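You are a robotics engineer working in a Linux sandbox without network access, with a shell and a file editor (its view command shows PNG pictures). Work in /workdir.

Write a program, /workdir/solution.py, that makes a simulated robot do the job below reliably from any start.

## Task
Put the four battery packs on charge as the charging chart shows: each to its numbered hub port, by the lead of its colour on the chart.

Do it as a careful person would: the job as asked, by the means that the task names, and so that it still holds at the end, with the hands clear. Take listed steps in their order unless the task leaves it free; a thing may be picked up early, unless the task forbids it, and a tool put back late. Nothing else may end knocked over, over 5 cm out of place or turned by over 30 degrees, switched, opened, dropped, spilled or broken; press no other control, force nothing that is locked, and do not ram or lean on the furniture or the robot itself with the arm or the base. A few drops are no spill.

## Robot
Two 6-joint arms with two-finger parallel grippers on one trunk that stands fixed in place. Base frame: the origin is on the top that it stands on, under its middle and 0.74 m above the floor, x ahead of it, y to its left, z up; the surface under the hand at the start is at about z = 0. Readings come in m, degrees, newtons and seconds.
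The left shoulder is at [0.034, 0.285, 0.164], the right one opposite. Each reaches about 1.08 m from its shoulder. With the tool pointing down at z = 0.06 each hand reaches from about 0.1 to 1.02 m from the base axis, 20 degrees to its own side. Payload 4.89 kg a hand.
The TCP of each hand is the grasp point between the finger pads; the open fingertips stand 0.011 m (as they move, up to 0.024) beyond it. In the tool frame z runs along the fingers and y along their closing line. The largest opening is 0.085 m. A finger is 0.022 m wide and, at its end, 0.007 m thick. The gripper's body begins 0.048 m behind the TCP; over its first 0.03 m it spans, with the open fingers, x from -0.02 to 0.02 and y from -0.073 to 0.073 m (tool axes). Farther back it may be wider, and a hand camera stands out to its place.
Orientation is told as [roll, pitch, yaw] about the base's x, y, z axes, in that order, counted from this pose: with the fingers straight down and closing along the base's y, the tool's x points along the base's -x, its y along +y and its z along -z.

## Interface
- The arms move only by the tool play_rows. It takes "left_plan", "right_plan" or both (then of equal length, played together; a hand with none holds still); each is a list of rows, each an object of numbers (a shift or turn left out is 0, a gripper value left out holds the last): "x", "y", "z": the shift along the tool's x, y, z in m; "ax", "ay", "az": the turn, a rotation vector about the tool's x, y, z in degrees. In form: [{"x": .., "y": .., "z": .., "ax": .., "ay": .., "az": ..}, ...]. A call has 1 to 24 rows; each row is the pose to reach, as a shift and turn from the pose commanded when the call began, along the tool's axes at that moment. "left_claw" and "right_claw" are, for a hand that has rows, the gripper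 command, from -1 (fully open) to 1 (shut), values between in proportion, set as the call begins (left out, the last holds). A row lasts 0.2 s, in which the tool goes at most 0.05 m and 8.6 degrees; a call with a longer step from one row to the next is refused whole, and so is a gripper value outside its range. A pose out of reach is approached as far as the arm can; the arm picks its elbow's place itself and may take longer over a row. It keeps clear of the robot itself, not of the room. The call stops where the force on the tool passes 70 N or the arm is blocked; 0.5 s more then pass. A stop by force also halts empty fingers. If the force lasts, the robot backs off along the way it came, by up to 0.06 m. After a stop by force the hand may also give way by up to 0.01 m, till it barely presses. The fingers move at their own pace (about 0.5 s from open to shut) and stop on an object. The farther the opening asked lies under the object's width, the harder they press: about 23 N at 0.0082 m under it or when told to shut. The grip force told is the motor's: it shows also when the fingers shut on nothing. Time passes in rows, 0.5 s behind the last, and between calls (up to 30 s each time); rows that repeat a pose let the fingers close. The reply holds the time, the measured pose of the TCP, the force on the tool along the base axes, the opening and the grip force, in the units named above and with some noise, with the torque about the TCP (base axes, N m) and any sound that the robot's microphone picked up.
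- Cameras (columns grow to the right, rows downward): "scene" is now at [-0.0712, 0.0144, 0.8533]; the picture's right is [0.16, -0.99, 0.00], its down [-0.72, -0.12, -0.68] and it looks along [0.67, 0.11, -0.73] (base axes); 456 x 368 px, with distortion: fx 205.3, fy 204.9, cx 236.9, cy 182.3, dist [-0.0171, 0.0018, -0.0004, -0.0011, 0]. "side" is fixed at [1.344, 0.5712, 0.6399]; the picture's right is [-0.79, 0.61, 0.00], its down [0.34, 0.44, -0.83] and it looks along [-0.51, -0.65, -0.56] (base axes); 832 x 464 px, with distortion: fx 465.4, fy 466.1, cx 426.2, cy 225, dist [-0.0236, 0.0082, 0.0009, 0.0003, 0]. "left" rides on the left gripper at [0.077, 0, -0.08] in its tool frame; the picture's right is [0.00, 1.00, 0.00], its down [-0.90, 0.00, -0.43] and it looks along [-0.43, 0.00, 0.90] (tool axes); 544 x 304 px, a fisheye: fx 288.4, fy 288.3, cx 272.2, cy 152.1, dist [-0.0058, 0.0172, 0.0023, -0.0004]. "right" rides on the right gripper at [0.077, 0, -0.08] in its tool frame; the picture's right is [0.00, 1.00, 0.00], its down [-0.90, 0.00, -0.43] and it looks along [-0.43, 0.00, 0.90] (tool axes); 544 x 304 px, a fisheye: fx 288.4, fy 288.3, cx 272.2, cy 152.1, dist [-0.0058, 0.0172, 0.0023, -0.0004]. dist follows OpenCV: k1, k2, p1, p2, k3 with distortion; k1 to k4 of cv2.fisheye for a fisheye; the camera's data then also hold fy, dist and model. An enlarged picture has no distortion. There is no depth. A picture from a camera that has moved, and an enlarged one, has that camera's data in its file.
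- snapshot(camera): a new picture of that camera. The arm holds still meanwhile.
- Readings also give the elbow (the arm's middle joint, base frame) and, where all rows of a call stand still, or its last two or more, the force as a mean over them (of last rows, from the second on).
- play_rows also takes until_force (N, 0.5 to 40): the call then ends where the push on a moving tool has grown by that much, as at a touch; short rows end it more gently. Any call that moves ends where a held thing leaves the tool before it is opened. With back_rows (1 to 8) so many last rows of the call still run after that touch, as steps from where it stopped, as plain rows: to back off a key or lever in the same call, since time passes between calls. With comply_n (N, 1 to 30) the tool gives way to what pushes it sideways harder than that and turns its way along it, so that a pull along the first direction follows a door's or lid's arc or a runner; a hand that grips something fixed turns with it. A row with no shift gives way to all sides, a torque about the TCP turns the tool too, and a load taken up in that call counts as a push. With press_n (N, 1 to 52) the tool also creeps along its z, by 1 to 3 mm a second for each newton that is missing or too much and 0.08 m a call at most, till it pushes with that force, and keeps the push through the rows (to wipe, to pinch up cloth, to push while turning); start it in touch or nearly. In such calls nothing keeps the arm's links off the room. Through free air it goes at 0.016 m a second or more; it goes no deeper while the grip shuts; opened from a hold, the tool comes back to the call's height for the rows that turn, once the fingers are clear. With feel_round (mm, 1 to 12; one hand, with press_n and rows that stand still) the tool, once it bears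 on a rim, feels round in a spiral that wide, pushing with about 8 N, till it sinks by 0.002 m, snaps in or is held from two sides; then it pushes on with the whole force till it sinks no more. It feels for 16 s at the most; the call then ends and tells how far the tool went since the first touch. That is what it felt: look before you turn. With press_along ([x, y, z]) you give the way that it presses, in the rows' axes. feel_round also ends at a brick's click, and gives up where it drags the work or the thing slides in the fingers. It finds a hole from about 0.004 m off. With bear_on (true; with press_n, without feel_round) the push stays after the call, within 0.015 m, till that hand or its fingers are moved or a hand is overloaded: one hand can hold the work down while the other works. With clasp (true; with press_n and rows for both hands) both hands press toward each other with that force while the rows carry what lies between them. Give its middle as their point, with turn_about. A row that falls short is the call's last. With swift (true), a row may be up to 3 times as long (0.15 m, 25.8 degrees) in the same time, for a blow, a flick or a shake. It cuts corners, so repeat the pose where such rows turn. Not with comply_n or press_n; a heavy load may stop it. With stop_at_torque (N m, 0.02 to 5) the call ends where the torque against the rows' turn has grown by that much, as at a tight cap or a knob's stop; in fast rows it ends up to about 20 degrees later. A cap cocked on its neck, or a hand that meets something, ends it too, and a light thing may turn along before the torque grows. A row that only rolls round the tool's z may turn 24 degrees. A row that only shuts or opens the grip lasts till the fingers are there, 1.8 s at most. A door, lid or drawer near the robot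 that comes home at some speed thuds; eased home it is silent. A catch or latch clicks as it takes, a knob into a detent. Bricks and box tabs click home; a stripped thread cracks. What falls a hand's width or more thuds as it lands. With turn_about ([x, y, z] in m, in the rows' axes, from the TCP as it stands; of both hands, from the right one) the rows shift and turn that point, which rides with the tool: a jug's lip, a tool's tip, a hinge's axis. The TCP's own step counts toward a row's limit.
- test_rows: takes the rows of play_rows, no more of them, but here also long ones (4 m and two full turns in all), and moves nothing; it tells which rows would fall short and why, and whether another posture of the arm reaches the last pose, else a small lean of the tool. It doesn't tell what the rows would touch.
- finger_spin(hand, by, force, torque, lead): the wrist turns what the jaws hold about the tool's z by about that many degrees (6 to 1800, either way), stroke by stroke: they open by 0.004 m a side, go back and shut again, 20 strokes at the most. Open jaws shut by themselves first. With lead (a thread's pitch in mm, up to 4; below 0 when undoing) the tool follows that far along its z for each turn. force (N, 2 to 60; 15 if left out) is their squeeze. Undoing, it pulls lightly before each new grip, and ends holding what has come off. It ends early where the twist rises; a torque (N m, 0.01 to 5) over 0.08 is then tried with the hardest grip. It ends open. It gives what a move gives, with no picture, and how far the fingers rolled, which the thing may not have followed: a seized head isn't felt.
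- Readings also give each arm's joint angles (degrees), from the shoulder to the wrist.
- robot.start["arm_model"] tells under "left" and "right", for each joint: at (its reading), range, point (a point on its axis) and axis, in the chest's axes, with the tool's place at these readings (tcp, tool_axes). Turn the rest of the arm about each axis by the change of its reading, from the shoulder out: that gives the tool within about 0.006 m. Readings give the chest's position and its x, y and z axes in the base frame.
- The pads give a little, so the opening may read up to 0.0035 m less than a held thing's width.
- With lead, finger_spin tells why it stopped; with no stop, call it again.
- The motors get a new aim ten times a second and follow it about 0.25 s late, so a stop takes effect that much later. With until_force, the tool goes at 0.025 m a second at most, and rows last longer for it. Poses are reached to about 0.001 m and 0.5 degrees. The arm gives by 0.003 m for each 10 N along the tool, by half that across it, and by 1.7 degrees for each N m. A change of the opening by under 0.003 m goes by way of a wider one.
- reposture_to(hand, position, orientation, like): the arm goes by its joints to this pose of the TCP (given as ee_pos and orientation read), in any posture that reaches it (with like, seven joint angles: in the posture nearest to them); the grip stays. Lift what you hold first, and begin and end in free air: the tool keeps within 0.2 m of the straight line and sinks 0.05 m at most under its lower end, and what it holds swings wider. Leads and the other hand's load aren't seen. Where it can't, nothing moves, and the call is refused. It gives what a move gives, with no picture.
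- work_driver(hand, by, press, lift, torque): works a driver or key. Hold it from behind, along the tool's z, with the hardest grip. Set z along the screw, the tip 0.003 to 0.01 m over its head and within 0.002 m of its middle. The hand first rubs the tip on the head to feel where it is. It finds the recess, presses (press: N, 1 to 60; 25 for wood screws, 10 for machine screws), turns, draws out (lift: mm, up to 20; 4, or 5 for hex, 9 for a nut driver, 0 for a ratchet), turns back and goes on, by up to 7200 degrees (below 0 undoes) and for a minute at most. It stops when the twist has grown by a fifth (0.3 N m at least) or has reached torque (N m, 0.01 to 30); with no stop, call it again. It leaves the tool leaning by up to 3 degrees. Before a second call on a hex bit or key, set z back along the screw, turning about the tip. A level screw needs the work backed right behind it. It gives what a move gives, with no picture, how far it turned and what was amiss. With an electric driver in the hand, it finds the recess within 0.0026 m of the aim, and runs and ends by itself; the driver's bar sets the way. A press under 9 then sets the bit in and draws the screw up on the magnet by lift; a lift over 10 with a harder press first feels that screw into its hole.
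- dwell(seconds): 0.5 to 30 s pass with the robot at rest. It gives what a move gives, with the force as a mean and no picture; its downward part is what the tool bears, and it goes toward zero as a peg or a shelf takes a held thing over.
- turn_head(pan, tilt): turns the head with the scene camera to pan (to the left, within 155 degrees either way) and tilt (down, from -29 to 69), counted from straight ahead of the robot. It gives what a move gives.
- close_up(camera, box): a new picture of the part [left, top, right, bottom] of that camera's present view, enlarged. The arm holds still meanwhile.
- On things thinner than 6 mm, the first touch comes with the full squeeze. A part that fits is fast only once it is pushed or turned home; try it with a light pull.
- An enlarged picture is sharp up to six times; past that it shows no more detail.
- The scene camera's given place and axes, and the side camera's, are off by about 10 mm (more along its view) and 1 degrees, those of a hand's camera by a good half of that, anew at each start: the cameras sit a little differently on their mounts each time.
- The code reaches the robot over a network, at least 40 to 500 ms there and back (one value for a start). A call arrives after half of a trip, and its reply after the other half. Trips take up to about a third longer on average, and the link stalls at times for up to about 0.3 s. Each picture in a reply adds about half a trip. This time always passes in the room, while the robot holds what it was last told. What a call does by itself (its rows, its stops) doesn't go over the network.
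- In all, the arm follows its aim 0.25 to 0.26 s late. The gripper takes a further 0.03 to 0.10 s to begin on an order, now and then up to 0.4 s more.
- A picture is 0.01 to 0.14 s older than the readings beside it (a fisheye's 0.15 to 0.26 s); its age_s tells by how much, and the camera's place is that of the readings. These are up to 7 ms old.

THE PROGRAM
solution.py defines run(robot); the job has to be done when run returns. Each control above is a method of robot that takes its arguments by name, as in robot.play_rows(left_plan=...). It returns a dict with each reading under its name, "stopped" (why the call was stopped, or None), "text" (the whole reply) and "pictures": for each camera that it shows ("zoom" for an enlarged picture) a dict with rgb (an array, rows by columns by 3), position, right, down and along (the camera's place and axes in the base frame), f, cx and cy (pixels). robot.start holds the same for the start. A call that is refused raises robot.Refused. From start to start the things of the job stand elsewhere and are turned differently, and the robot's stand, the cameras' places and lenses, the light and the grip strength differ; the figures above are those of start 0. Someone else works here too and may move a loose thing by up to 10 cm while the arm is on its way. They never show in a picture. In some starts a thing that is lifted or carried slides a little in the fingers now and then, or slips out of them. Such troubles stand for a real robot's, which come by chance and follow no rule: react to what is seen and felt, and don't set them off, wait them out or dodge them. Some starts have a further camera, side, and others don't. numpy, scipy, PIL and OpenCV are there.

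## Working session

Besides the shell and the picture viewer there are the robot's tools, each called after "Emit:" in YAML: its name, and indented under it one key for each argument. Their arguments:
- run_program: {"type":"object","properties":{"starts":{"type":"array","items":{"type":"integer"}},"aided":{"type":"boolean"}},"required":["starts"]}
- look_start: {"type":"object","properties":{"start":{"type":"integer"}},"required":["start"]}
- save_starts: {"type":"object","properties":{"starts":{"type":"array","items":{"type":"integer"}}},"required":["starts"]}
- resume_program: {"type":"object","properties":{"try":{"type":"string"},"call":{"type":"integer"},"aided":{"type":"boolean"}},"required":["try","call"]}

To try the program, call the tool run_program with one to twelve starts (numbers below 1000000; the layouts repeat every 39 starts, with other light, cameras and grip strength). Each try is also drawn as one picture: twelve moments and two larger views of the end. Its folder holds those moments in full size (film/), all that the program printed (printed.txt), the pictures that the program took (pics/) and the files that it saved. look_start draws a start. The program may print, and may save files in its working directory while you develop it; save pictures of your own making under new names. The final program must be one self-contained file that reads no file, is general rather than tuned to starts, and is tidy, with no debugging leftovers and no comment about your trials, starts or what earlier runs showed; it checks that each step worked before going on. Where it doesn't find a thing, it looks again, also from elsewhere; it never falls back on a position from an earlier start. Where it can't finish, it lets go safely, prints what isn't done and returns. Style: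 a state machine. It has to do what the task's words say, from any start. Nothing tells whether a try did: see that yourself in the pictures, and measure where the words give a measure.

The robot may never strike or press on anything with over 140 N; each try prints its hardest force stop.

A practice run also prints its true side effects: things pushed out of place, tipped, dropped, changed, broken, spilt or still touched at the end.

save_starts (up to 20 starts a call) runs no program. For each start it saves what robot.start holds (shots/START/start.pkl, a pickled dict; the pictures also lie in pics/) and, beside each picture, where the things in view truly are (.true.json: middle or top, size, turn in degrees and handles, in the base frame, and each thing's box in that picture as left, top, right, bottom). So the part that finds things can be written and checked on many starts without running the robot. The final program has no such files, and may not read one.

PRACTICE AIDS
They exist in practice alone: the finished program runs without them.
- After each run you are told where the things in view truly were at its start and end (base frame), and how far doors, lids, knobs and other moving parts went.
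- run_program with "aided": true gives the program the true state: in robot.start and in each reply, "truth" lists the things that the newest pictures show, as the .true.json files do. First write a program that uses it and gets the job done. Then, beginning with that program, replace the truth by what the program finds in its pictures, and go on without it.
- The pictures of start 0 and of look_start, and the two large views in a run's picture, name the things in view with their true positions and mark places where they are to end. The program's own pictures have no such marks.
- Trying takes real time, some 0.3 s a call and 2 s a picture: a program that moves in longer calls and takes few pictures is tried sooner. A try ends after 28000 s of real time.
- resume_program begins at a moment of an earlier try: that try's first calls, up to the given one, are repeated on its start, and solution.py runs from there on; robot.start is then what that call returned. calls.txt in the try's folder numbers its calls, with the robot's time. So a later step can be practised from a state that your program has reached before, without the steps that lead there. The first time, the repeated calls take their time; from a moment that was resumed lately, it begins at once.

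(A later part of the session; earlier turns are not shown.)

```bash
cd /workdir && cat src/d_things.py src/e_leads.py
```

```text
# ---------------------------------------------------------------- colours

COLOURS = ("red", "green", "blue", "yellow")
COLOURED = 0.5


def colour_maps(rgb):
    """For each lead colour, how strongly each pixel shows it against the grey around it; 1 is in full."""
    seen = rgb.max(axis=-1) > 0
    grey = np.median(rgb[seen], axis=0) if seen.any() else 1.0
    red, green, blue = np.moveaxis(rgb / np.maximum(grey, 1.0), -1, 0)
    light = np.maximum(np.maximum(red, green), np.maximum(blue, 0.3))
    return {"red": (red - np.maximum(green, blue) - np.abs(green - blue)) / light / 0.68,
            "green": (green - np.maximum(red, blue)) / light / 0.40,
            "blue": (blue - np.maximum(red, green)) / light / 0.47,
            "yellow": (np.minimum(red, green) - blue - np.abs(red - green) / 2) / light / 0.45}


# ---------------------------------------------------------------- the chart and the leaflet

STAND_WIDTH, STAND_TOP, STAND_LEAN = 0.42, 0.262, 30.0
STAND_LENGTH = STAND_TOP / np.cos(np.radians(STAND_LEAN))
CHART_ROWS, CHART_LABEL_SIDE, CHART_LABEL_RISE = (0.204, 0.153, 0.102, 0.051), 0.152, 0.006


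@dataclass
class Stand:
    """A leaning board, by the middle of its top edge and the way that it faces."""
    top: np.ndarray
    yaw: float

    @property
    def right(self):
        return heading(self.yaw + 90)

    @property
    def down(self):
        return turn("z", self.yaw) @ turn("y", -STAND_LEAN) @ -Z

    def point(self, aside, up):
        """A point of the board, aside from its middle and up from its foot."""
        return self.top + np.multiply.outer(aside, self.right) + np.multiply.outer(STAND_LENGTH - up, self.down)

    @cached_property
    def points(self):
        return self.point(*np.meshgrid(np.linspace(-0.5, 0.5, 29) * STAND_WIDTH,
                                       np.linspace(0, STAND_LENGTH, 16))).reshape(-1, 3)


def find_leaflet(view):
    """The bright board that faces the robot, by the contrast along its outline, or None."""
    picture = view.pictures[0]
    light = np.log(cv2.GaussianBlur(picture["rgb"].astype(np.float32).mean(axis=-1), (0, 0), 1.0) + 5.0)
    half, share = STAND_WIDTH / 2, np.linspace(0.05, 0.95, 8)

    def outline(board, inset):
        sides = [board.point(np.full(8, s * (half - inset)), share * STAND_LENGTH) for s in (-1, 1)]
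        top = board.point(half * np.array([-0.95, -0.9, -0.85, -0.8, 0.8, 0.85, 0.9, 0.95]),
                          np.full(8, STAND_LENGTH - 2 * inset))
        return np.vstack([*sides, top])

    def contrast(tops, yaw):
        inside, outside = (cv2.remap(light, view.project(tops + outline(Stand(STAND_TOP * Z, yaw), inset), picture),
                                     None, cv2.INTER_LINEAR, borderMode=cv2.BORDER_REPLICATE)
                           for inset in (0.006, -0.006))
        return np.minimum(inside - outside, 0.4).mean(axis=-1) + 0.05 * (inside - outside).mean(axis=-1)

    best, middle, yaw = 0.0, at_height(view.camera()[0], 0.0), 180.0
    for rows, columns, step, turns in ((0.24, 0.5, 0.004, np.arange(-12, 13, 3)),
                                       (0.016, 0.016, 0.001, np.arange(-2, 2.1, 0.5))):
        tops = grid(middle, rows, columns, step).reshape(-1, 1, 3)
        values = np.array([contrast(tops, angle) for angle in yaw + turns])
        which, where = np.unravel_index(np.argmax(values), values.shape)
        best, middle, yaw = values.max(), tops[where, 0], yaw + turns[which]
    return Stand(at_height(middle, STAND_TOP), yaw) if best > 0.2 else None


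def read_chart(view, guess):
    """The chart's stand and its rows as {colour: (letter, digit)}, or None."""
    points = grid(guess.point(0.0, 0.14), 0.25, 0.72, 0.001, guess.down, guess.right)
    bars = []
    for colour, strength in colour_maps(view.sample(points)).items():
        _, parts, boxes, _ = cv2.connectedComponentsWithStats(np.uint8(strength > COLOURED))
        if len(boxes) < 2 or boxes[1:, cv2.CC_STAT_WIDTH].max() < 150:
            return None
        rows, columns = np.nonzero(parts == 1 + np.argmax(boxes[1:, cv2.CC_STAT_WIDTH]))
        ends = [points[rows[end], columns[end]].mean(axis=0)
                for end in (columns < columns.min() + 10, columns > columns.max() - 10)]
        bars.append((colour, ends))
    bars.sort(key=lambda bar: -bar[1][0][2])
    ends = np.array([[view.slide_to_height(end, guess.point(0.0, up)[2]) for end in bar[1]]
                     for bar, up in zip(bars, CHART_ROWS)])
    along = (ends[:, 1] - ends[:, 0]).mean(axis=0)
    chart = Stand(np.zeros(3), np.degrees(np.arctan2(-along[0], along[1])))
    chart = Stand(ends.mean(axis=(0, 1)) - chart.point(0.0, np.mean(CHART_ROWS)), chart.yaw)

    def read(names, aside, up, scale):
        centre = chart.point(aside, up + CHART_LABEL_RISE)
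        matches = sorted((max(label_map(view, name, centre, 0.03, 0.03, 0.001, scale * size, chart.down,
                                        chart.right)[0].max() for size in (0.9, 1.0, 1.1)), name) for name in names)
        return matches[-1][1] if matches[-1][0] > max(0.7, matches[-2][0] + 0.05) else None

    plan = {colour: (read(LETTERS, -CHART_LABEL_SIDE, up, 0.77), read(DIGITS, CHART_LABEL_SIDE, up, 1.1))
            for (colour, _), up in zip(bars, CHART_ROWS)}
    labels = {label for row in plan.values() for label in row}
    return (chart, plan) if None not in labels and len(labels) == 2 * len(plan) else None


# ---------------------------------------------------------------- plugs

@dataclass(frozen=True)
class PlugKind:
    """Sizes as length, width and height; hold is how far behind the body's middle it is held."""
    name: str
    body: tuple
    tip: tuple
    hold: float


LARGE = PlugKind("large", (0.028, 0.016, 0.009), (0.0095, 0.012, 0.0045), 0.006)
SMALL = PlugKind("small", (0.026, 0.0125, 0.0085), (0.007, 0.0083, 0.0026), 0.004)
KINDS = (LARGE, SMALL)
CORD_ROOT, CORD_WIDTH, LYING_HEIGHT = (0.014, 0.0045, 0.0045), 0.004, 0.0045
CUBE = np.array([(x, y, z) for z in (0.5, -0.5) for x in (-0.5, 0.5) for y in (-0.5, 0.5)])


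@dataclass(frozen=True, eq=False)
class Plug:
    """A plug, by its body's middle and the heading from its tip to its cord; home if it is latched in its socket."""
    colour: str
    kind: PlugKind
    middle: np.ndarray
    yaw: float
    home: bool = False
    match: float = 0.0
    largeness: float = 0.0

    def __str__(self):
        return f"{self.kind.name} {self.colour} plug"

    @property
    def key(self):
        return self.colour, self.kind

    @property
    def lying(self):
        return self.middle[2] < SOCKET_HEIGHT / 2

    def behind(self, length):
        return self.middle + heading(self.yaw) * length

    def corners(self):
        """The corners of the cord's root, the body and the tip, the upper four of each first."""
        root, body, tip = CORD_ROOT, self.kind.body, self.kind.tip
        boxes = [CUBE * root + X * (body[0] + root[0]) / 2, CUBE * body, CUBE * tip - X * (body[0] + tip[0]) / 2]
        return np.array(boxes) @ turn("z", self.yaw).T + self.middle


class Patch:
    """A level patch of a view, with its colour maps."""

    def __init__(self, view, centre, rows, columns, step):
        self.view, self.step, self.height = view, step, centre[2]
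        self.points = grid(centre, rows, columns, step)
        self.maps = colour_maps(view.sample(self.points))

    def outline(self, plug):
        """The pixels that the coloured parts of the plug would cover."""
        pixels = (self.view.slide_to_height(plug.corners(), self.height) - self.points[0, 0])[..., 1::-1] / self.step
        cord, body, tip = np.int32(np.round(pixels * 16))
        mask = np.zeros(self.points.shape[:2], np.uint8)
        for corners, value in ((cord, 1), (body, 1), (tip, 0), (body[:4], 1)):
            cv2.fillConvexPoly(mask, cv2.convexHull(np.ascontiguousarray(corners)), value, shift=4)
        return mask > 0

    def shown(self, *colours):
        return np.max([self.maps[colour] for colour in colours], axis=0) > COLOURED

    def near(self, mask, reach):
        return cv2.distanceTransform(np.uint8(~mask), cv2.DIST_L2, 5) * self.step < reach

    def area(self, mask):
        """In square millimetres."""
        return mask.sum() * (1000 * self.step) ** 2

    def local(self, point, yaw):
        """How far each pixel lies from the point along the heading, and to its left."""
        return np.moveaxis(((self.points - point) @ turn("z", yaw))[..., :2], -1, 0)

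    def lumps(self, colour):
        """The middles of the spots of this colour that are thicker than a cord, the biggest first."""
        count, parts = cv2.connectedComponents(np.uint8(~self.near(~self.shown(colour), 0.0045)))
        spots = sorted((self.points[parts == i] for i in range(1, count)), key=len, reverse=True)
        return [spot.mean(axis=0) for spot in spots]

    def follow_cord(self, plug, length):
        """Points of the plug's cord with its heading there, as far as it is seen."""
        point, yaw, trail = plug.behind(0.018), plug.yaw, []
        for _ in range(round(length / 0.006)):
            along, across = self.local(point + heading(yaw) * 0.006, yaw)
            here = self.shown(plug.colour) & (np.abs(along) < 0.003) & (np.abs(across) < 0.005)
            aside = across[here].mean() if here.any() else 0.0
            point = point + heading(yaw) * 0.006 + heading(yaw + 90) * aside
            yaw += 0.6 * np.degrees(np.arctan2(aside, 0.006))
            if here.any():
                trail.append((point, yaw))
        return trail


def fit_plug(view, colour, near, step, kinds=KINDS, yaw=None):
    """The plug of this colour whose outline fits best at near, from yaw if given; match tells how well, up to 1."""
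    patch = Patch(view, near, 0.08, 0.08, step)
    strength = patch.maps[colour]
    worth = np.clip(4 * strength / max(np.percentile(strength, 97), 0.7) - 1.8, -1, 1)
    worth[patch.shown(*COLOURS) & ~patch.shown(colour)] = 0

    def placed(kind, values):
        return Plug(colour, kind, near + np.array([*values[:2], 0.0]) / 1000, wrap(values[2]))

    def loss(values, kind):
        return -worth[patch.outline(placed(kind, values))].sum()

    def best_fit(kind):
        line = min(range(0, 180, 10), key=lambda angle: loss((0, 0, angle), kind)) if yaw is None else yaw
        simplex = np.vstack([np.zeros(3), np.diag([3.0, 3.0, 8.0])])
        begins = [np.array([0.0, 0.0, line + flip]) for flip in ((0, 180) if yaw is None else (0,))]
        return min((minimize(loss, begin, (kind,), "Nelder-Mead",
                             options={"initial_simplex": begin + simplex, "xatol": 0.1, "fatol": np.inf})
                    for begin in begins), key=lambda fit: fit.fun)

    fits = {kind: best_fit(kind) for kind in kinds}
    kind = min(kinds, key=lambda kind: fits[kind].fun)
    plug = placed(kind, fits[kind].x)
    mask, shown = patch.outline(plug), worth > 0
    match = (shown & mask).sum() / max(((shown & patch.near(mask, 0.003)) | (mask & (worth < 0))).sum(), 1)
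    return replace(plug, match=match, largeness=fits[kinds[0]].fun / min(fits[kinds[-1]].fun, -1.0))


def find_in_socket(view, seat, step):
    """The plug that the view shows in the socket of this seat, home or not; else None."""
    plug = fit_plug(view, seat.colour, seat.middle, step, (seat.kind,), seat.yaw)
    out, aside, _ = (plug.middle - seat.middle) @ turn("z", seat.yaw)
    if plug.match > 0.5 and -0.005 < out < seat.kind.tip[0] - 0.001 and abs(aside) < 0.007:
        return plug if abs(wrap(plug.yaw - seat.yaw)) < 22 else None


# ---------------------------------------------------------------- leads

LEAD_LENGTH, LEAD_POINTS = 0.475, 25
STIFFNESS, SET_SHARE, PLUG_DRAG, SOCKET_DRAG, LIFTED_POINTS = 2.5, 0.7, 8.0, 300.0, 4
FORECAST_DOUBT = 0.012


def resample(line, count):
    run = np.r_[0.0, np.cumsum(distance(line[1:], line[:-1]))]
    return np.array([np.interp(np.linspace(0, run[-1], count), run, values) for values in line.T]).T


@dataclass(frozen=True, eq=False)
class Lead:
    """A lead: its large and its small plug, its line from the one to the other, and how far that may be off."""
    plugs: tuple
    line: np.ndarray
    doubt: float = 0.0

    @property
    def colour(self):
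        return self.plugs[0].colour

    def line_from(self, kind):
        return self.line if kind is LARGE else self.line[::-1]

    @cache
    def moved(self, plug):
        """How the lead would lie with this plug carried to its place: bending and dragging as little as it can."""
        old, far = self.line_from(plug.kind) @ [1, 1j, 0], self.plugs[plug.kind is LARGE]
        begin, first, step = plug.middle @ [1, 1j, 0], np.radians(plug.yaw), LEAD_LENGTH / (LEAD_POINTS - 1)
        drag = np.ones(LEAD_POINTS - 1)
        drag[:LIFTED_POINTS], drag[-2:] = 0.0, PLUG_DRAG if far.lying else SOCKET_DRAG
        before = np.unwrap(np.r_[first, np.angle(np.diff(old))])[1:]

        def shape(angles):
            return begin + np.cumsum(step * np.exp(1j * np.r_[first, angles]))

        def work(angles):
            slip = shape(angles) - old[1:]
            size, bends = np.hypot(np.abs(slip), 0.003), np.diff(np.r_[first, angles]) - SET_SHARE * np.diff(before)
            pull = np.cumsum((drag * slip / size)[::-1])[::-1][1:]
            slope = (pull.conj() * 1j * step * np.exp(1j * angles)).real - 2 * STIFFNESS * np.diff(np.r_[bends, 0.0])
            return drag @ size + STIFFNESS * bends @ bends, slope

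        new = np.r_[begin, shape(minimize(work, before[1:], jac=True, method="L-BFGS-B").x)]
        line = np.c_[new.real, new.imag, np.full(LEAD_POINTS, LYING_HEIGHT)]
        if far.lying:
            far = replace(far, middle=line[-1], yaw=np.angle(new[-2] - new[-1], deg=True))
        order = 1 if plug.kind is LARGE else -1
        return Lead((plug, far)[::order], line[::order], FORECAST_DOUBT)

    @cache
    def crowds(self, plug):
        """How much this lead is in the way of fingers that take the plug, from 0 to 1."""
        if not plug.lying:
            return 0.0
        line = self.line_from(plug.kind)[4:] if plug.colour == self.colour else self.line
        room = segment_distance(resample(line, 80), plug.behind(-0.012), plug.behind(0.010)).min()
        return float(np.clip((0.024 + self.doubt - room) / (0.008 + 1.5 * self.doubt), 0.0, 1.0))

    @cache
    def crossings(self, other):
        """The points where the other lead crosses this one, each with 1 if from its right, else -1."""
        a, b = self.line @ [1, 1j, 0], other.line @ [1, 1j, 0]
        way, other_way, apart = np.diff(a)[:, None], np.diff(b), b[:-1] - a[:-1, None]
        sine = (way.conj() * other_way).imag + 1e-15
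        share, other_share = ((apart.conj() * step).imag / sine for step in (other_way, way))
        hits = zip(*np.nonzero((np.abs(share - 0.5) < 0.4999) & (np.abs(other_share - 0.5) < 0.4999)))
        return [(self.line[i] + share[i, j] * (self.line[i + 1] - self.line[i]), np.sign(sine[i, j])) for i, j in hits]

    def net_crossings(self, other):
        return sum(sign for _, sign in self.crossings(other))


def trace_lead(patch, plugs):
    """The lead between a large and a small plug, by the way that keeps best to its colour."""
    strength = cv2.GaussianBlur(np.clip(patch.maps[plugs[0].colour], 0, 1).astype(np.float32), (0, 0), 1.0)
    toll = 1.0 / (0.02 + np.clip(strength - 0.2, 0, 1) + 0.1 * patch.shown(*COLOURS))[::2, ::2]
    index = np.arange(toll.size).reshape(toll.shape)
    toll, points = toll.ravel(), patch.points[::2, ::2].reshape(-1, 3)
    a = np.concatenate([index[:, 1:], index[1:], index[1:, 1:], index[1:, :-1]], axis=None)
    b = np.concatenate([index[:, :-1], index[:-1], index[:-1, :-1], index[:-1, 1:]], axis=None)
    graph = coo_matrix(((toll[a] + toll[b]) * distance(points[a], points[b]), (a, b)), (toll.size, toll.size))
    first, last = (np.argmin(distance(points, patch.view.slide_to_height(plug.behind(0.02), patch.height)))
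                   for plug in plugs)
    onward, path = dijkstra(graph, False, last, return_predecessors=True)[1], [first]
    while path[-1] != last:
        path.append(onward[path[-1]])
    cord = uniform_filter1d(points[path], 5, axis=0, mode="nearest")
    sag = np.maximum(np.arange(len(cord)) * 0.0006 - 0.004, 0.0)
    heights = np.maximum(np.maximum(plugs[0].middle[2] - sag, plugs[1].middle[2] - sag[::-1]), patch.height)
    line = resample(np.vstack([plugs[0].middle, patch.view.slide_to_height(cord, heights), plugs[1].middle]),
                    LEAD_POINTS)
    line[:, 2] = LYING_HEIGHT
    return Lead(tuple(plugs), line)


def find_lead(patch, colour, socketed):
    """The lead of this colour, given those of its plugs that are in their sockets; None if a plug is not seen."""
    kinds = [kind for kind in KINDS if kind not in [plug.kind for plug in socketed]]
    taken, fits = [patch.view.slide_to_height(plug.middle, patch.height) for plug in socketed], []
    for spot in patch.lumps(colour)[:8] if kinds else []:
        if 0.02 < spot[0] - patch.points[0, 0, 0] < 0.28 and all(distance(spot, place) > 0.016 for place in taken):
            fits.append(fit_plug(patch.view, colour, spot, 0.0005))
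            taken.append(fits[-1].middle)
    fits = sorted((fit for fit in fits if fit.match > 0.55), key=lambda fit: -fit.match)[:len(kinds)]
    if len(fits) == len(kinds):
        loose = [replace(fit, kind=kind) for fit, kind in zip(sorted(fits, key=lambda fit: -fit.largeness), kinds)]
        return trace_lead(patch, sorted(socketed + loose, key=lambda plug: KINDS.index(plug.kind)))


def uppermost(view, point, first, second):
    """1 if the cord of the first colour runs unbroken over the second's near the point, -1 if under it, else 0."""
    patch = Patch(view, point, 0.07, 0.07, 0.0004)
    meeting = patch.near(patch.shown(first), 0.002) & patch.near(patch.shown(second), 0.002)
    if not meeting.any():
        return 0
    nearest = patch.points[meeting][np.argmin(distance(patch.points[meeting], point))]
    window = patch.near(meeting & (distance(patch.points, nearest) < 0.014), 0.007)

    def wholeness(colour):
        areas = cv2.connectedComponentsWithStats(np.uint8(patch.shown(colour) & window))[2][1:, cv2.CC_STAT_AREA]
        return areas.max() / areas.sum()

    lead = wholeness(first) - wholeness(second)
    return int(np.sign(lead)) if abs(lead) > 0.1 else 0


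# ---------------------------------------------------------------- the order of the moves

SWAP_COST, SHIFT_COST, CROWDING_COST, HOOK_COST = 0.6, 1.3, 3.0, 6.0
LOOP_COST, TANGLE_COST, NUDGE_COST = 0.7, 0.2, 0.4
LATER = 0.97              # what a cost counts for each step that it is put off


@dataclass(frozen=True)
class Step:
    arm: Arm
    plug: Plug
    hardship: float


@dataclass(frozen=True)
class Course:
    """The steps still to come, their whole cost, and the twist that they leave."""
    cost: float
    steps: tuple
    twist: int


def crowding(leads, plug):
    return CROWDING_COST * sum(lead.crowds(plug) for lead in leads)


class Planner:
    """Orders the moves so that no plug gets buried under a cord and two rival leads don't end hooked together.

    The rivals are the two leads that a hook would pull taut. Their twist is the sum of the signs of their
    crossings, each taken from the upper cord. A lead that is carried passes over the others.
    """

    def __init__(self, seats, rivals, effort):
        self.seats, self.rivals = seats, rivals
        self.effort, self.outcome, self.best = cache(effort), cache(self.outcome), cache(self.best)

    def outcome(self, leads, plug):
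        """Once this plug has been carried to its place: the leads, the twist added, and the cost of the mess made."""
        old = next(lead for lead in leads if lead.colour == plug.colour)
        new, others = old.moved(plug), [lead for lead in leads if lead is not old]
        twist = sum(new.net_crossings(other) - old.net_crossings(other) for other in others
                    if {old.colour, other.colour} == set(self.rivals))
        mess = (LOOP_COST * bool(new.crossings(new)) + TANGLE_COST * sum(len(old.crossings(other)) for other in others)
                + NUDGE_COST * sum(new.crowds(plug) for other in others for plug in other.plugs))
        return tuple(new if lead is old else lead for lead in leads), twist, mess

    def courses(self, leads, twist, arm):
        """The best course for each first step."""
        for plug in (plug for lead in leads for plug in lead.plugs if not plug.home):
            after, added, mess = self.outcome(leads, self.seats[plug.key])
            crowded = crowding(leads, plug)
            for hand, effort in self.effort(plug).items():
                rest, step = self.best(after, twist + added, hand), Step(hand, plug, effort + crowded)
                cost = step.hardship + mess + SWAP_COST * (hand is not arm) + LATER * rest.cost
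                yield Course(cost, (step, *rest.steps), rest.twist)

    def best(self, leads, twist, arm):
        return min(self.courses(leads, twist, arm), key=lambda course: course.cost,
                   default=Course(HOOK_COST * (abs(twist) // 2), (), twist))

    def shift_cost(self, leads, twist, arm, plug, laid):
        """The cost of laying the plug elsewhere first, with the best course from there."""
        after, added, mess = self.outcome(leads, laid)
        return (SHIFT_COST + 2.0 * distance(plug.middle, laid.middle) + crowding(leads, plug) + mess
                + crowding(after, laid) + LATER * self.best(after, twist + added, arm).cost)
```

```bash
cd /workdir && cat src/c_labels.py; cat dev/hook.py dev/build.sh dev/lean.py dev/reach.py tmp/t_plan.py
```

```text
DIGITS, LETTERS = "123456", "ABCD"
PORT_PITCH, SOCKET_HEIGHT = 0.036, 0.028
HUB_TOP, PACK_TOP = 0.060, 0.041
DIGIT_SETBACK, LETTER_SETBACK = 0.020, 0.0345


def parse_shapes(text, names, pixel):
    rows = [line.split() for line in text.strip().splitlines()]
    return {name: (np.pad(np.float32([[".+#".index(c) for c in row[i]] for row in rows]), 1), pixel)
            for i, name in enumerate(names)}


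SHAPES = {**parse_shapes(DIGIT_SHAPES, DIGITS, 0.0015), **parse_shapes(LETTER_SHAPES, LETTERS, 0.002)}


def label_map(view, name, centre, rows, columns, step, scale=1.0, down=X, right=Y):
    """How well the label matches at each point of a flat patch; gives the matches and the points."""
    shape, pixel = SHAPES[name]
    size = np.round(np.array(shape.shape) * pixel * scale / step).astype(int)
    template = cv2.resize(shape, tuple(size[::-1]), interpolation=cv2.INTER_CUBIC)
    points = grid(centre, rows, columns, step, down, right)
    span = (np.array(points.shape[:2]) + size - 1) * step
    grey = view.sample(grid(centre, *span, step, down, right)).mean(axis=-1)
    grey[::2, ::2] += 2.0  # a blank area would match anything
    match = cv2.matchTemplate(grey, template, cv2.TM_CCOEFF_NORMED)
    return (np.abs(match) if name in LETTERS else match), points


def peak(values, points):
    """The highest value and its point, refined between the pixels."""
    row, column = np.unravel_index(np.argmax(values[1:-1, 1:-1]), np.array(values.shape) - 2)
    near, around = values[row:row + 3, column:column + 3], points[row:row + 3, column:column + 3]
    point = around[1, 1].copy()
    for (before, middle, after), way in ((near[:, 1], around[2, 1] - point), (near[1], around[1, 2] - point)):
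        point += way * np.clip((after - before) / max(2 * (2 * middle - before - after), 1e-9), -1, 1)
    return near[1, 1], point


def find_label(view, name, near, reach=0.022):
    """The middle of a label on the hub or a pack, or None."""
    match, point = peak(*label_map(view, name, near, 2 * reach, 2 * reach, 0.0005))
    return point if match > 0.85 else None


def port_offset(digit):
    return (DIGITS.index(digit) - (len(DIGITS) - 1) / 2) * PORT_PITCH


def hub_middle(labels):
    return np.mean([labels[digit] for digit in DIGITS], axis=0)


def find_hub(view):
    """The middle of the hub's row of digits, or None. Their pitch also sets the camera's depth in its mount."""
    centre, found = at_height(view.camera()[0], HUB_TOP), []
    for depth in np.linspace(-0.028, 0.028, 9):
        view.mount = np.array([0.0, 0.0, depth, 0.0, 0.0, 0.0])
        maps = [label_map(view, digit, centre + port_offset(digit) * Y, 0.4, 0.9, 0.001)[0] for digit in DIGITS]
        found.append((*peak(np.mean(maps, axis=0), grid(centre, 0.4, 0.9, 0.001)), view.mount))
    match, point, view.mount = max(found, key=lambda entry: entry[0])
    return point if match > 0.7 else None


def find_packs(views, hub):
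    """The letters of the packs in line with the hub, as far as the views show them."""
    centre = at_height(hub, PACK_TOP)
    found = {name: max((peak(*label_map(view, name, centre, 0.12, 1.0, 0.001)) for view in views),
                       key=lambda entry: entry[0]) for name in LETTERS}
    return {name: point for name, (match, point) in found.items() if match > 0.87}


def fit_labels(views, guesses):
    """Fits the camera's mount, the hub and those letters that the views show twice or more near their guesses.

    Gives the labels' places, the hub's yaw and the typical miss in mm; the views take the mount.
    """
    sightings = [(view, name, find_label(view, name, near)) for view in views for name, near in guesses.items()]
    counts = Counter(name for _, name, point in sightings if point is not None)
    letters = [name for name in LETTERS if counts[name] >= 2]
    rays = [(view, name, (point - view.camera()[0]) @ view.camera()[1])
            for view, name, point in sightings if point is not None and name in [*DIGITS, *letters]]
    if len({id(view) for view, _, _ in rays}) < 4 or len(rays) < 16:
        raise Trouble("too few labels were seen to calibrate the hand's camera")

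    def places(values):
        hub, across = at_height(values[6:8], HUB_TOP), heading(values[8] + 90)
        return {**{digit: hub + port_offset(digit) * across for digit in DIGITS},
                **{name: at_height(values[9 + 2 * i:], PACK_TOP) for i, name in enumerate(letters)}}

    def misses(values):
        where, found = places(values), [values[:3] / 0.02, values[3:6] / 0.05]
        for view, name, ray in rays:
            view.mount = values[:6]
            place, axes = view.camera()
            found.append((view.slide_to_height(place + axes @ ray, where[name][2]) - where[name])[:2] * 1000)
        return np.concatenate(found)

    begin = np.concatenate([views[0].mount, hub_middle(guesses)[:2], [0.0], *(guesses[name][:2] for name in letters)])
    fit = least_squares(misses, begin, loss="soft_l1", f_scale=0.3, x_scale="jac")
    for view in views:
        view.mount = fit.x[:6]
    return places(fit.x), fit.x[8], np.median(np.abs(fit.fun))


def calibrate(views, hub):
    """The labels' places and the hub's yaw, from the view in which the hub was found and views from other sides."""
    labels = {digit: hub + port_offset(digit) * Y for digit in DIGITS}
    for view in views:
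        view.mount = views[0].mount
    for _ in range(3):
        labels, facing, miss = fit_labels(views, {**find_packs(views, hub_middle(labels)), **labels})
    if miss > 0.6:
        raise Trouble("the views of the hub do not agree")
    return labels, facing


# ======== practice only ========
import pickle, time, traceback
np.set_printoptions(precision=4, suppress=True, linewidth=200)
_LOG = open('log.txt', 'w'); _KNOWN = {}; _N = [0]; _STATE = ['']; _VIEWS = {}
def log(*a): print(*a, file=_LOG, flush=True)
_print = print
def print(*a, **k):
    _print(*a, **k)
    if 'file' not in k: log('>>', *a)
_call = Link.call
def call(self, control, **k):
    r = _call(self, control, **k); _N[0] += 1
    for t in r.get('truth', []): _KNOWN[t['name']] = t
    x = [l for l in r['text'].split('\n') if 'heard' in l or 'leant' in l or 'felt' in l or 'feel' in l]
    if x or (r.get('stopped') and 'as much as was asked' not in r['stopped']): log('      !', _N[0], control, (r.get('stopped') or '').split('; the commanded')[0].replace('the force on the tool changed by as much as was asked', 'touch'), x)
    return r
Link.call = call
_look = Arm.look
def look(self, *a):
    v = _look(self, *a)
    tag = '%03d_%s' % (_N[0], _STATE[0])
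    _VIEWS[tag] = dict(pictures=v.pictures, tcp=v.tcp, axes=v.axes, mount=v.mount, truth={k: t for k, t in _KNOWN.items()}, extra={})
    return v
Arm.look = look
_push = Arm.push
def push(self, shift, force, **k):
    p = self.tcp; r = _push(self, shift, force, **k)
    log('      push', _N[0], (shift * 1000).round(1), force, 'from', p, 'went', ((self.tcp - p) * 1000).round(1), 'F', self.reading('wrist_force'), bool(r['stopped']), 'gap', self.gap)
    return r
Arm.push = push
def _nm(p): return p.colour[0] + p.kind.name[0].upper()
def _truth(plug):
    t = _KNOWN.get(str(plug))
    if not t: return ''
    yaw = t['yaw'] - 90; c = np.array(t['centre']) + heading(yaw) * (plug.kind.tip[0] - 0.008) / 2
    return 'true %s yaw %.0f tilt %s z %s' % (c, yaw, t['tilt'], t['foot_top_z'])
_fis = find_in_socket
def find_in_socket(view, seat, step):
    p = _fis(view, seat, step)
    log('      socket', _nm(seat), 'dy %.2f' % (seat.middle[1] - view.tcp[1]), p and '%s yaw %.1f m%.2f' % (((p.middle - seat.middle) * 1000)[:2].round(1), p.yaw, p.match), _truth(seat))
    return p
_up = uppermost
def uppermost(view, point, *c):
    r = _up(view, point, *c); log('      uppermost', _N[0], point, c, r); return r
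def _trace(name):
    f = getattr(Job, name)
    def g(self):
        _STATE[0] = name; t0 = time.process_time()
        log('[%d t=%.0f] %s %s' % (_N[0], self.link.readings['time_s'], name, self.arm.name))
        r = f(self)
        if name == 'overview':
            log('      loose', ['%s %.3f %.3f %.0f m%.2f' % (_nm(p), *p.middle[:2], p.yaw, p.match) for l in self.leads.values() for p in l.plugs if not p.home], 'latched', sorted(c[0] + k.name[0].upper() for c, k in self.latched), 'cpu %.1f' % (time.process_time() - t0))
            if _VIEWS: _VIEWS[max(_VIEWS)]['extra'] = {c: l.line for c, l in self.leads.items()}
        if name == 'choose':
            c = self.planner.best(tuple(self.leads.values()), self.twist, self.arm)
            log('      W', self.twist, 'course %.1f' % c.cost, ' '.join('%s%s%s' % (_nm(s.plug), s.arm.name[0] if s.arm else '?', '(%.1f)' % s.hardship if s.hardship > .3 else '') for s in c.steps), 'W', c.twist, '->', r.__name__, self.plug and _nm(self.plug), self.goal and not self.goal.home and self.goal.middle, 'cpu %.1f' % (time.process_time() - t0))
        if name.startswith('inspect') and r.__name__ == 'grasp':
            g_ = self.grip; log('      %s %s yaw %.1f m%.2f' % (_nm(self.plug), self.plug.middle, self.plug.yaw, self.plug.match), _truth(self.plug), '| grip back %.3f yaw %.0f tilt %d w %.3f raised %.3f draw %.3f' % ((g_.point - self.plug.middle) @ heading(self.plug.yaw), g_.yaw, g_.tilt, g_.width, g_.raised, g_.draw), 'direct' if self.goal.home else 'shift to %s' % self.goal.middle)
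        if name == 'grasp': log('      gap', self.arm.gap, self.arm.reading('finger_force'), 'offset', self.offset)
        if name in ('make_room', 'tidy_up', 'look_for_leaflet'): log('      ', self.leaflet)
        if name == 'survey': log('      ', self.hub, self.facing, self.arm.mount, {k: v[:2] for k, v in self.labels.items() if k in LETTERS})
        return r
    g.__name__ = name; setattr(Job, name, g)
for _n in 'look_for_leaflet survey read_plan assign_sockets make_room overview check_crossings choose inspect inspect_socket grasp pull_out lift carry insert release lay_down recover tidy_up'.split():
    if hasattr(Job, _n): _trace(_n)
def run(robot):
    try: Job(robot).run()
    except Exception: log(traceback.format_exc()); raise
    finally: pickle.dump(_VIEWS, open('views.pkl', 'wb'))
cat src/*.py > main.py
cat main.py dev/hook.py > solution.py
import sys, pickle; sys.path.insert(0,'/workdir/dev')
from views import *
from main import *
np.set_printoptions(precision=3, suppress=True)
class R:
    def __init__(s, n): s.start = pickle.load(open('/workdir/shots/%d/start.pkl' % n, 'rb'))
def parts(arm, tcp, axes):
    angles = arm.rest.copy()
    angles[-1] += arm.side * np.radians(tool_yaw(axes) - tool_yaw(arm.rest_axes))
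    for _ in range(100):
        place, rotation, pivots, hinges = arm.forward(angles)
        error = np.r_[tcp - place, 0.3 * Rotation.from_matrix(axes @ rotation.T).as_rotvec()]
        if np.linalg.norm(error) < 3e-4: break
        J = np.vstack([np.cross(hinges, place - pivots).T, 0.3 * hinges.T])
        step = J.T @ np.linalg.solve(J @ J.T + 1e-4 * np.eye(6), error)
        angles = np.clip(angles + step * min(1.0, 0.3 / np.abs(step).max()), *arm.limits.T)
    shoulder, elbow, wrist = pivots[1:4]
    upper_end = elbow + hinges[1] * ((shoulder - elbow) @ hinges[1])
    return np.degrees(angles), shoulder, upper_end, elbow, wrist, np.linalg.norm(error)
if __name__ == '__main__':
  for s, tcp, yaw, tilt, cy, cx in [(4, (.9352,-.1834,.041), 34, 10, -.086, .47), (4, (.9307,-.188,.0264), 31, 10, -.086, .47), (19, (.867,-.053,.115), 0, 0, -.039,.47), (24, (.873,.039,.115),0,0,-.05,.461), (32,(.943,-.19,.05),45,10,-.1,.461)]:
    arm = Arm(Link(R(s)), 'right')
    V = load('012_start%d' % s); rd = None
    for k in V:
        if 'read_plan' in k: rd = rd or read_chart(V[k], Stand(np.array([.41, -.05 if s != 32 else -.1, STAND_TOP]), 0.0))
    a, sh, ue, el, wr, err = parts(arm, np.array(tcp), tool_axes(yaw, tilt))
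    print(s, 'j', a, 'sh', sh, 'ue', ue, 'el', el, 'wr', wr, 'err %.4f' % err)
    print('   chart', rd[0], [t for n, t in V[k].truth.items() if 'chart' in n or 'leaflet' in n])
    for name, st in (('chart', rd[0]), ('leaflet', Stand(np.array([.277, .085, .262]), 180.))):
        P = st.points(); print('   ', name, [round(float(segment_distance(P, a_, b_).min()), 3) for a_, b_ in ((sh, ue), (ue, el), (el, wr))], P[np.argmin(segment_distance(P, sh, ue))])
import sys, pickle, json, glob; sys.path.insert(0,'/workdir/dev')
from lean import *
from truths import things
def layout(s):
    T = things(s); packs = [t['centre'][1] for t in T if t['name'] == 'battery pack']
    hy = min((-.1, -.05, 0, .05), key=lambda h: sum(min(abs(p - h - o) for o in (-.31, -.2, .2, .31)) for p in packs))
    c = ([t for t in T if t['name'] == 'charging chart'] + [dict(centre=[.465, hy], yaw=90)])[0]
    chart = Stand(np.array([c['centre'][0] - .056, c['centre'][1], .265]), c['yaw'] - 90)
    plugs = {}
    for t in T:
        if t['name'].endswith('plug'):
            z, col, _ = t['name'].split(); k = LARGE if z == 'large' else SMALL
            plugs[col, k] = Plug(col, k, np.array([*t['centre'][:2], .0045]), wrap(t['yaw'] - 90))
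    return hy, chart, plugs
SEAT = {('green', SMALL): -.31, ('red', SMALL): -.2, ('yellow', SMALL): .2, ('blue', SMALL): .31, ('green', LARGE): -.054, ('yellow', LARGE): -.018, ('red', LARGE): .018, ('blue', LARGE): .09}
if __name__ == '__main__':
  for s in range(39):
    hy, chart, plugs = layout(s); out = []
    arms = [Arm(Link(R(s)), n) for n in ('right', 'left')]
    def ok(arm, point, yaw, tilt, m=.006):
        ob = np.vstack([chart.points(), Stand(np.array([.28, -.085 * arm.side, .262]), 180.).points()])
        ax = tool_axes(yaw, tilt); tcp = point - .022 * ax[:, 2]
        return min(arm.clearance(tcp + dz * Z, ax, ob) for dz in (0, .035)) > m
    for key, p in sorted(plugs.items(), key=lambda kv: SEAT[kv[0]]):
        o = ''
        for arm in arms:
            pt = p.middle + heading(p.yaw) * p.kind.hold; seat = np.array([.77, hy + SEAT[key], .028])
            if any(ok(arm, pt, p.yaw, t) and ok(arm, seat, 0, t) for t in (10, 12)): o += arm.name[0].upper()
        if not o:
            for arm in arms:
                t = [t for t in (10, 20, 28, 35) if ok(arm, pt, p.yaw, t)]
                if t: o += arm.name[0] + str(t[0])
        out.append('%s%s:%-6s' % (key[0][0], key[1].name[0].upper(), o or '!!!'))
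    ob = np.vstack([chart.points(), Stand(np.array([.235, hy, .262]), 180.).points()])
    print('%2d %5.2f %5.2f' % (s, hy, chart.top[1] - hy), ''.join(out), [round(a.clearance(np.array([.77, hy + .05 * a.side, .32]), tool_axes(0, -8), ob), 2) for a in arms])
import sys, time; sys.path.insert(0,'/workdir/dev')
from views import *
from main import *
from lean import R
from reach import layout
np.set_printoptions(precision=3, suppress=True)
def nm(p): return p.colour[0] + p.kind.name[0].upper()
def ushape(a, b):
    t = np.linspace(0, 1, 60)[:, None] 
    best = None
    for k in np.arange(.05, .25, .004):
        p, q = a.behind(k), b.behind(k); r = distance(p, q) * .62
        c = (1 - t) ** 3 * p + 3 * t * (1 - t) ** 2 * (p + r * heading(a.yaw)) + 3 * t * t * (1 - t) * (q + r * heading(b.yaw)) + t ** 3 * q
        c = np.vstack([a.middle, c, b.middle]); e = abs(distance(c[1:], c[:-1]).sum() - .475)
        if best is None or e < best[0]: best = e, c
    return Lead((a, b), resample(best[1], 25))
def job(s):
    hy, chart, plugs = layout(s); j = Job(R(s)); j.chart = chart
    j.leaflet = Stand(np.array([.235, hy, .262]), 180.)
    j.labels = {d: np.array([.71, hy + port_offset(d), .06]) for d in DIGITS}
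    j.labels.update({l: np.array([.6955, hy + o, .041]) for l, o in zip('ABCD', (-.31, -.2, .2, .31))})
    j.plan = dict(green=('A', '2'), red=('B', '4'), yellow=('C', '3'), blue=('D', '6'))
    def swap(): j.arm, j.other = j.other, j.arm
    j.swap_arms = swap; swap(); j.assign_sockets()
    j.leads = {c: ushape(plugs[c, LARGE], plugs[c, SMALL]) for c in COLOURS if (c, LARGE) in plugs and (c, SMALL) in plugs}
    return j
def draw(j):
    im = np.full((190, 500, 3), 200, np.uint8); col = dict(red=(220, 30, 30), green=(20, 150, 50), blue=(30, 60, 220), yellow=(230, 190, 0))
    px = lambda c: np.int32(((c - [.72, j.hub[1] - .5, 0]) / .002)[:, 1::-1]).copy()
    for c, l in j.leads.items():
        cv2.polylines(im, [px(l.line)], False, col[c], 2)
        for p in l.plugs: cv2.polylines(im, [px(np.array([p.behind(-.012), p.behind(.012)]))], False, col[c], 7 if p.kind is LARGE else 5)
    return im
if __name__ == '__main__':
    ims = []; lab = []
    for s in map(int, sys.argv[1].split(',')):
      for sign in (1, -1):
        j = job(s); out = []; t0 = time.time()
        if len(j.leads) < 4: print(s, 'incomplete'); break
        I = j.leads[j.rivals[0]].net_crossings(j.leads[j.rivals[1]]); j.twist = I * sign
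        if I == 0 and sign < 0: continue
        out.append('W%+d' % j.twist)
        for n in range(20):
            t = time.time(); st = j.choose().__name__
            if st == 'tidy_up': break
            if st == 'make_room': out.append('|'); continue
            leads = tuple(j.leads.values()); cr = crowding(leads, j.plug); goal = j.goal
            if goal.home and (cr > 2 or not j.direct_grip(j.arm, j.plug)): goal = j.best_shift(j.plug, j.any_grip(j.arm, j.plug))[1]
            ims.append(draw(j)); lab.append('%d %s' % (s, nm(j.plug)))
            new, added, _ = j.planner.outcome(leads, goal); j.twist += added
            j.leads = {l.colour: replace(l, doubt=0.0) for l in new}; j.patience = 8
            if goal.home: j.latched.add(goal.key)
            out.append(nm(j.plug) + ('' if goal.home else '>') + ('(%.1f)' % cr if cr > .3 else ''))
        ims.append(draw(j)); lab.append('end')
        print(s, ' '.join(out), 'W%+d' % j.twist, '%.0fs' % (time.time() - t0), flush=True)
    mont(ims[:48], 4, labels=lab)
```

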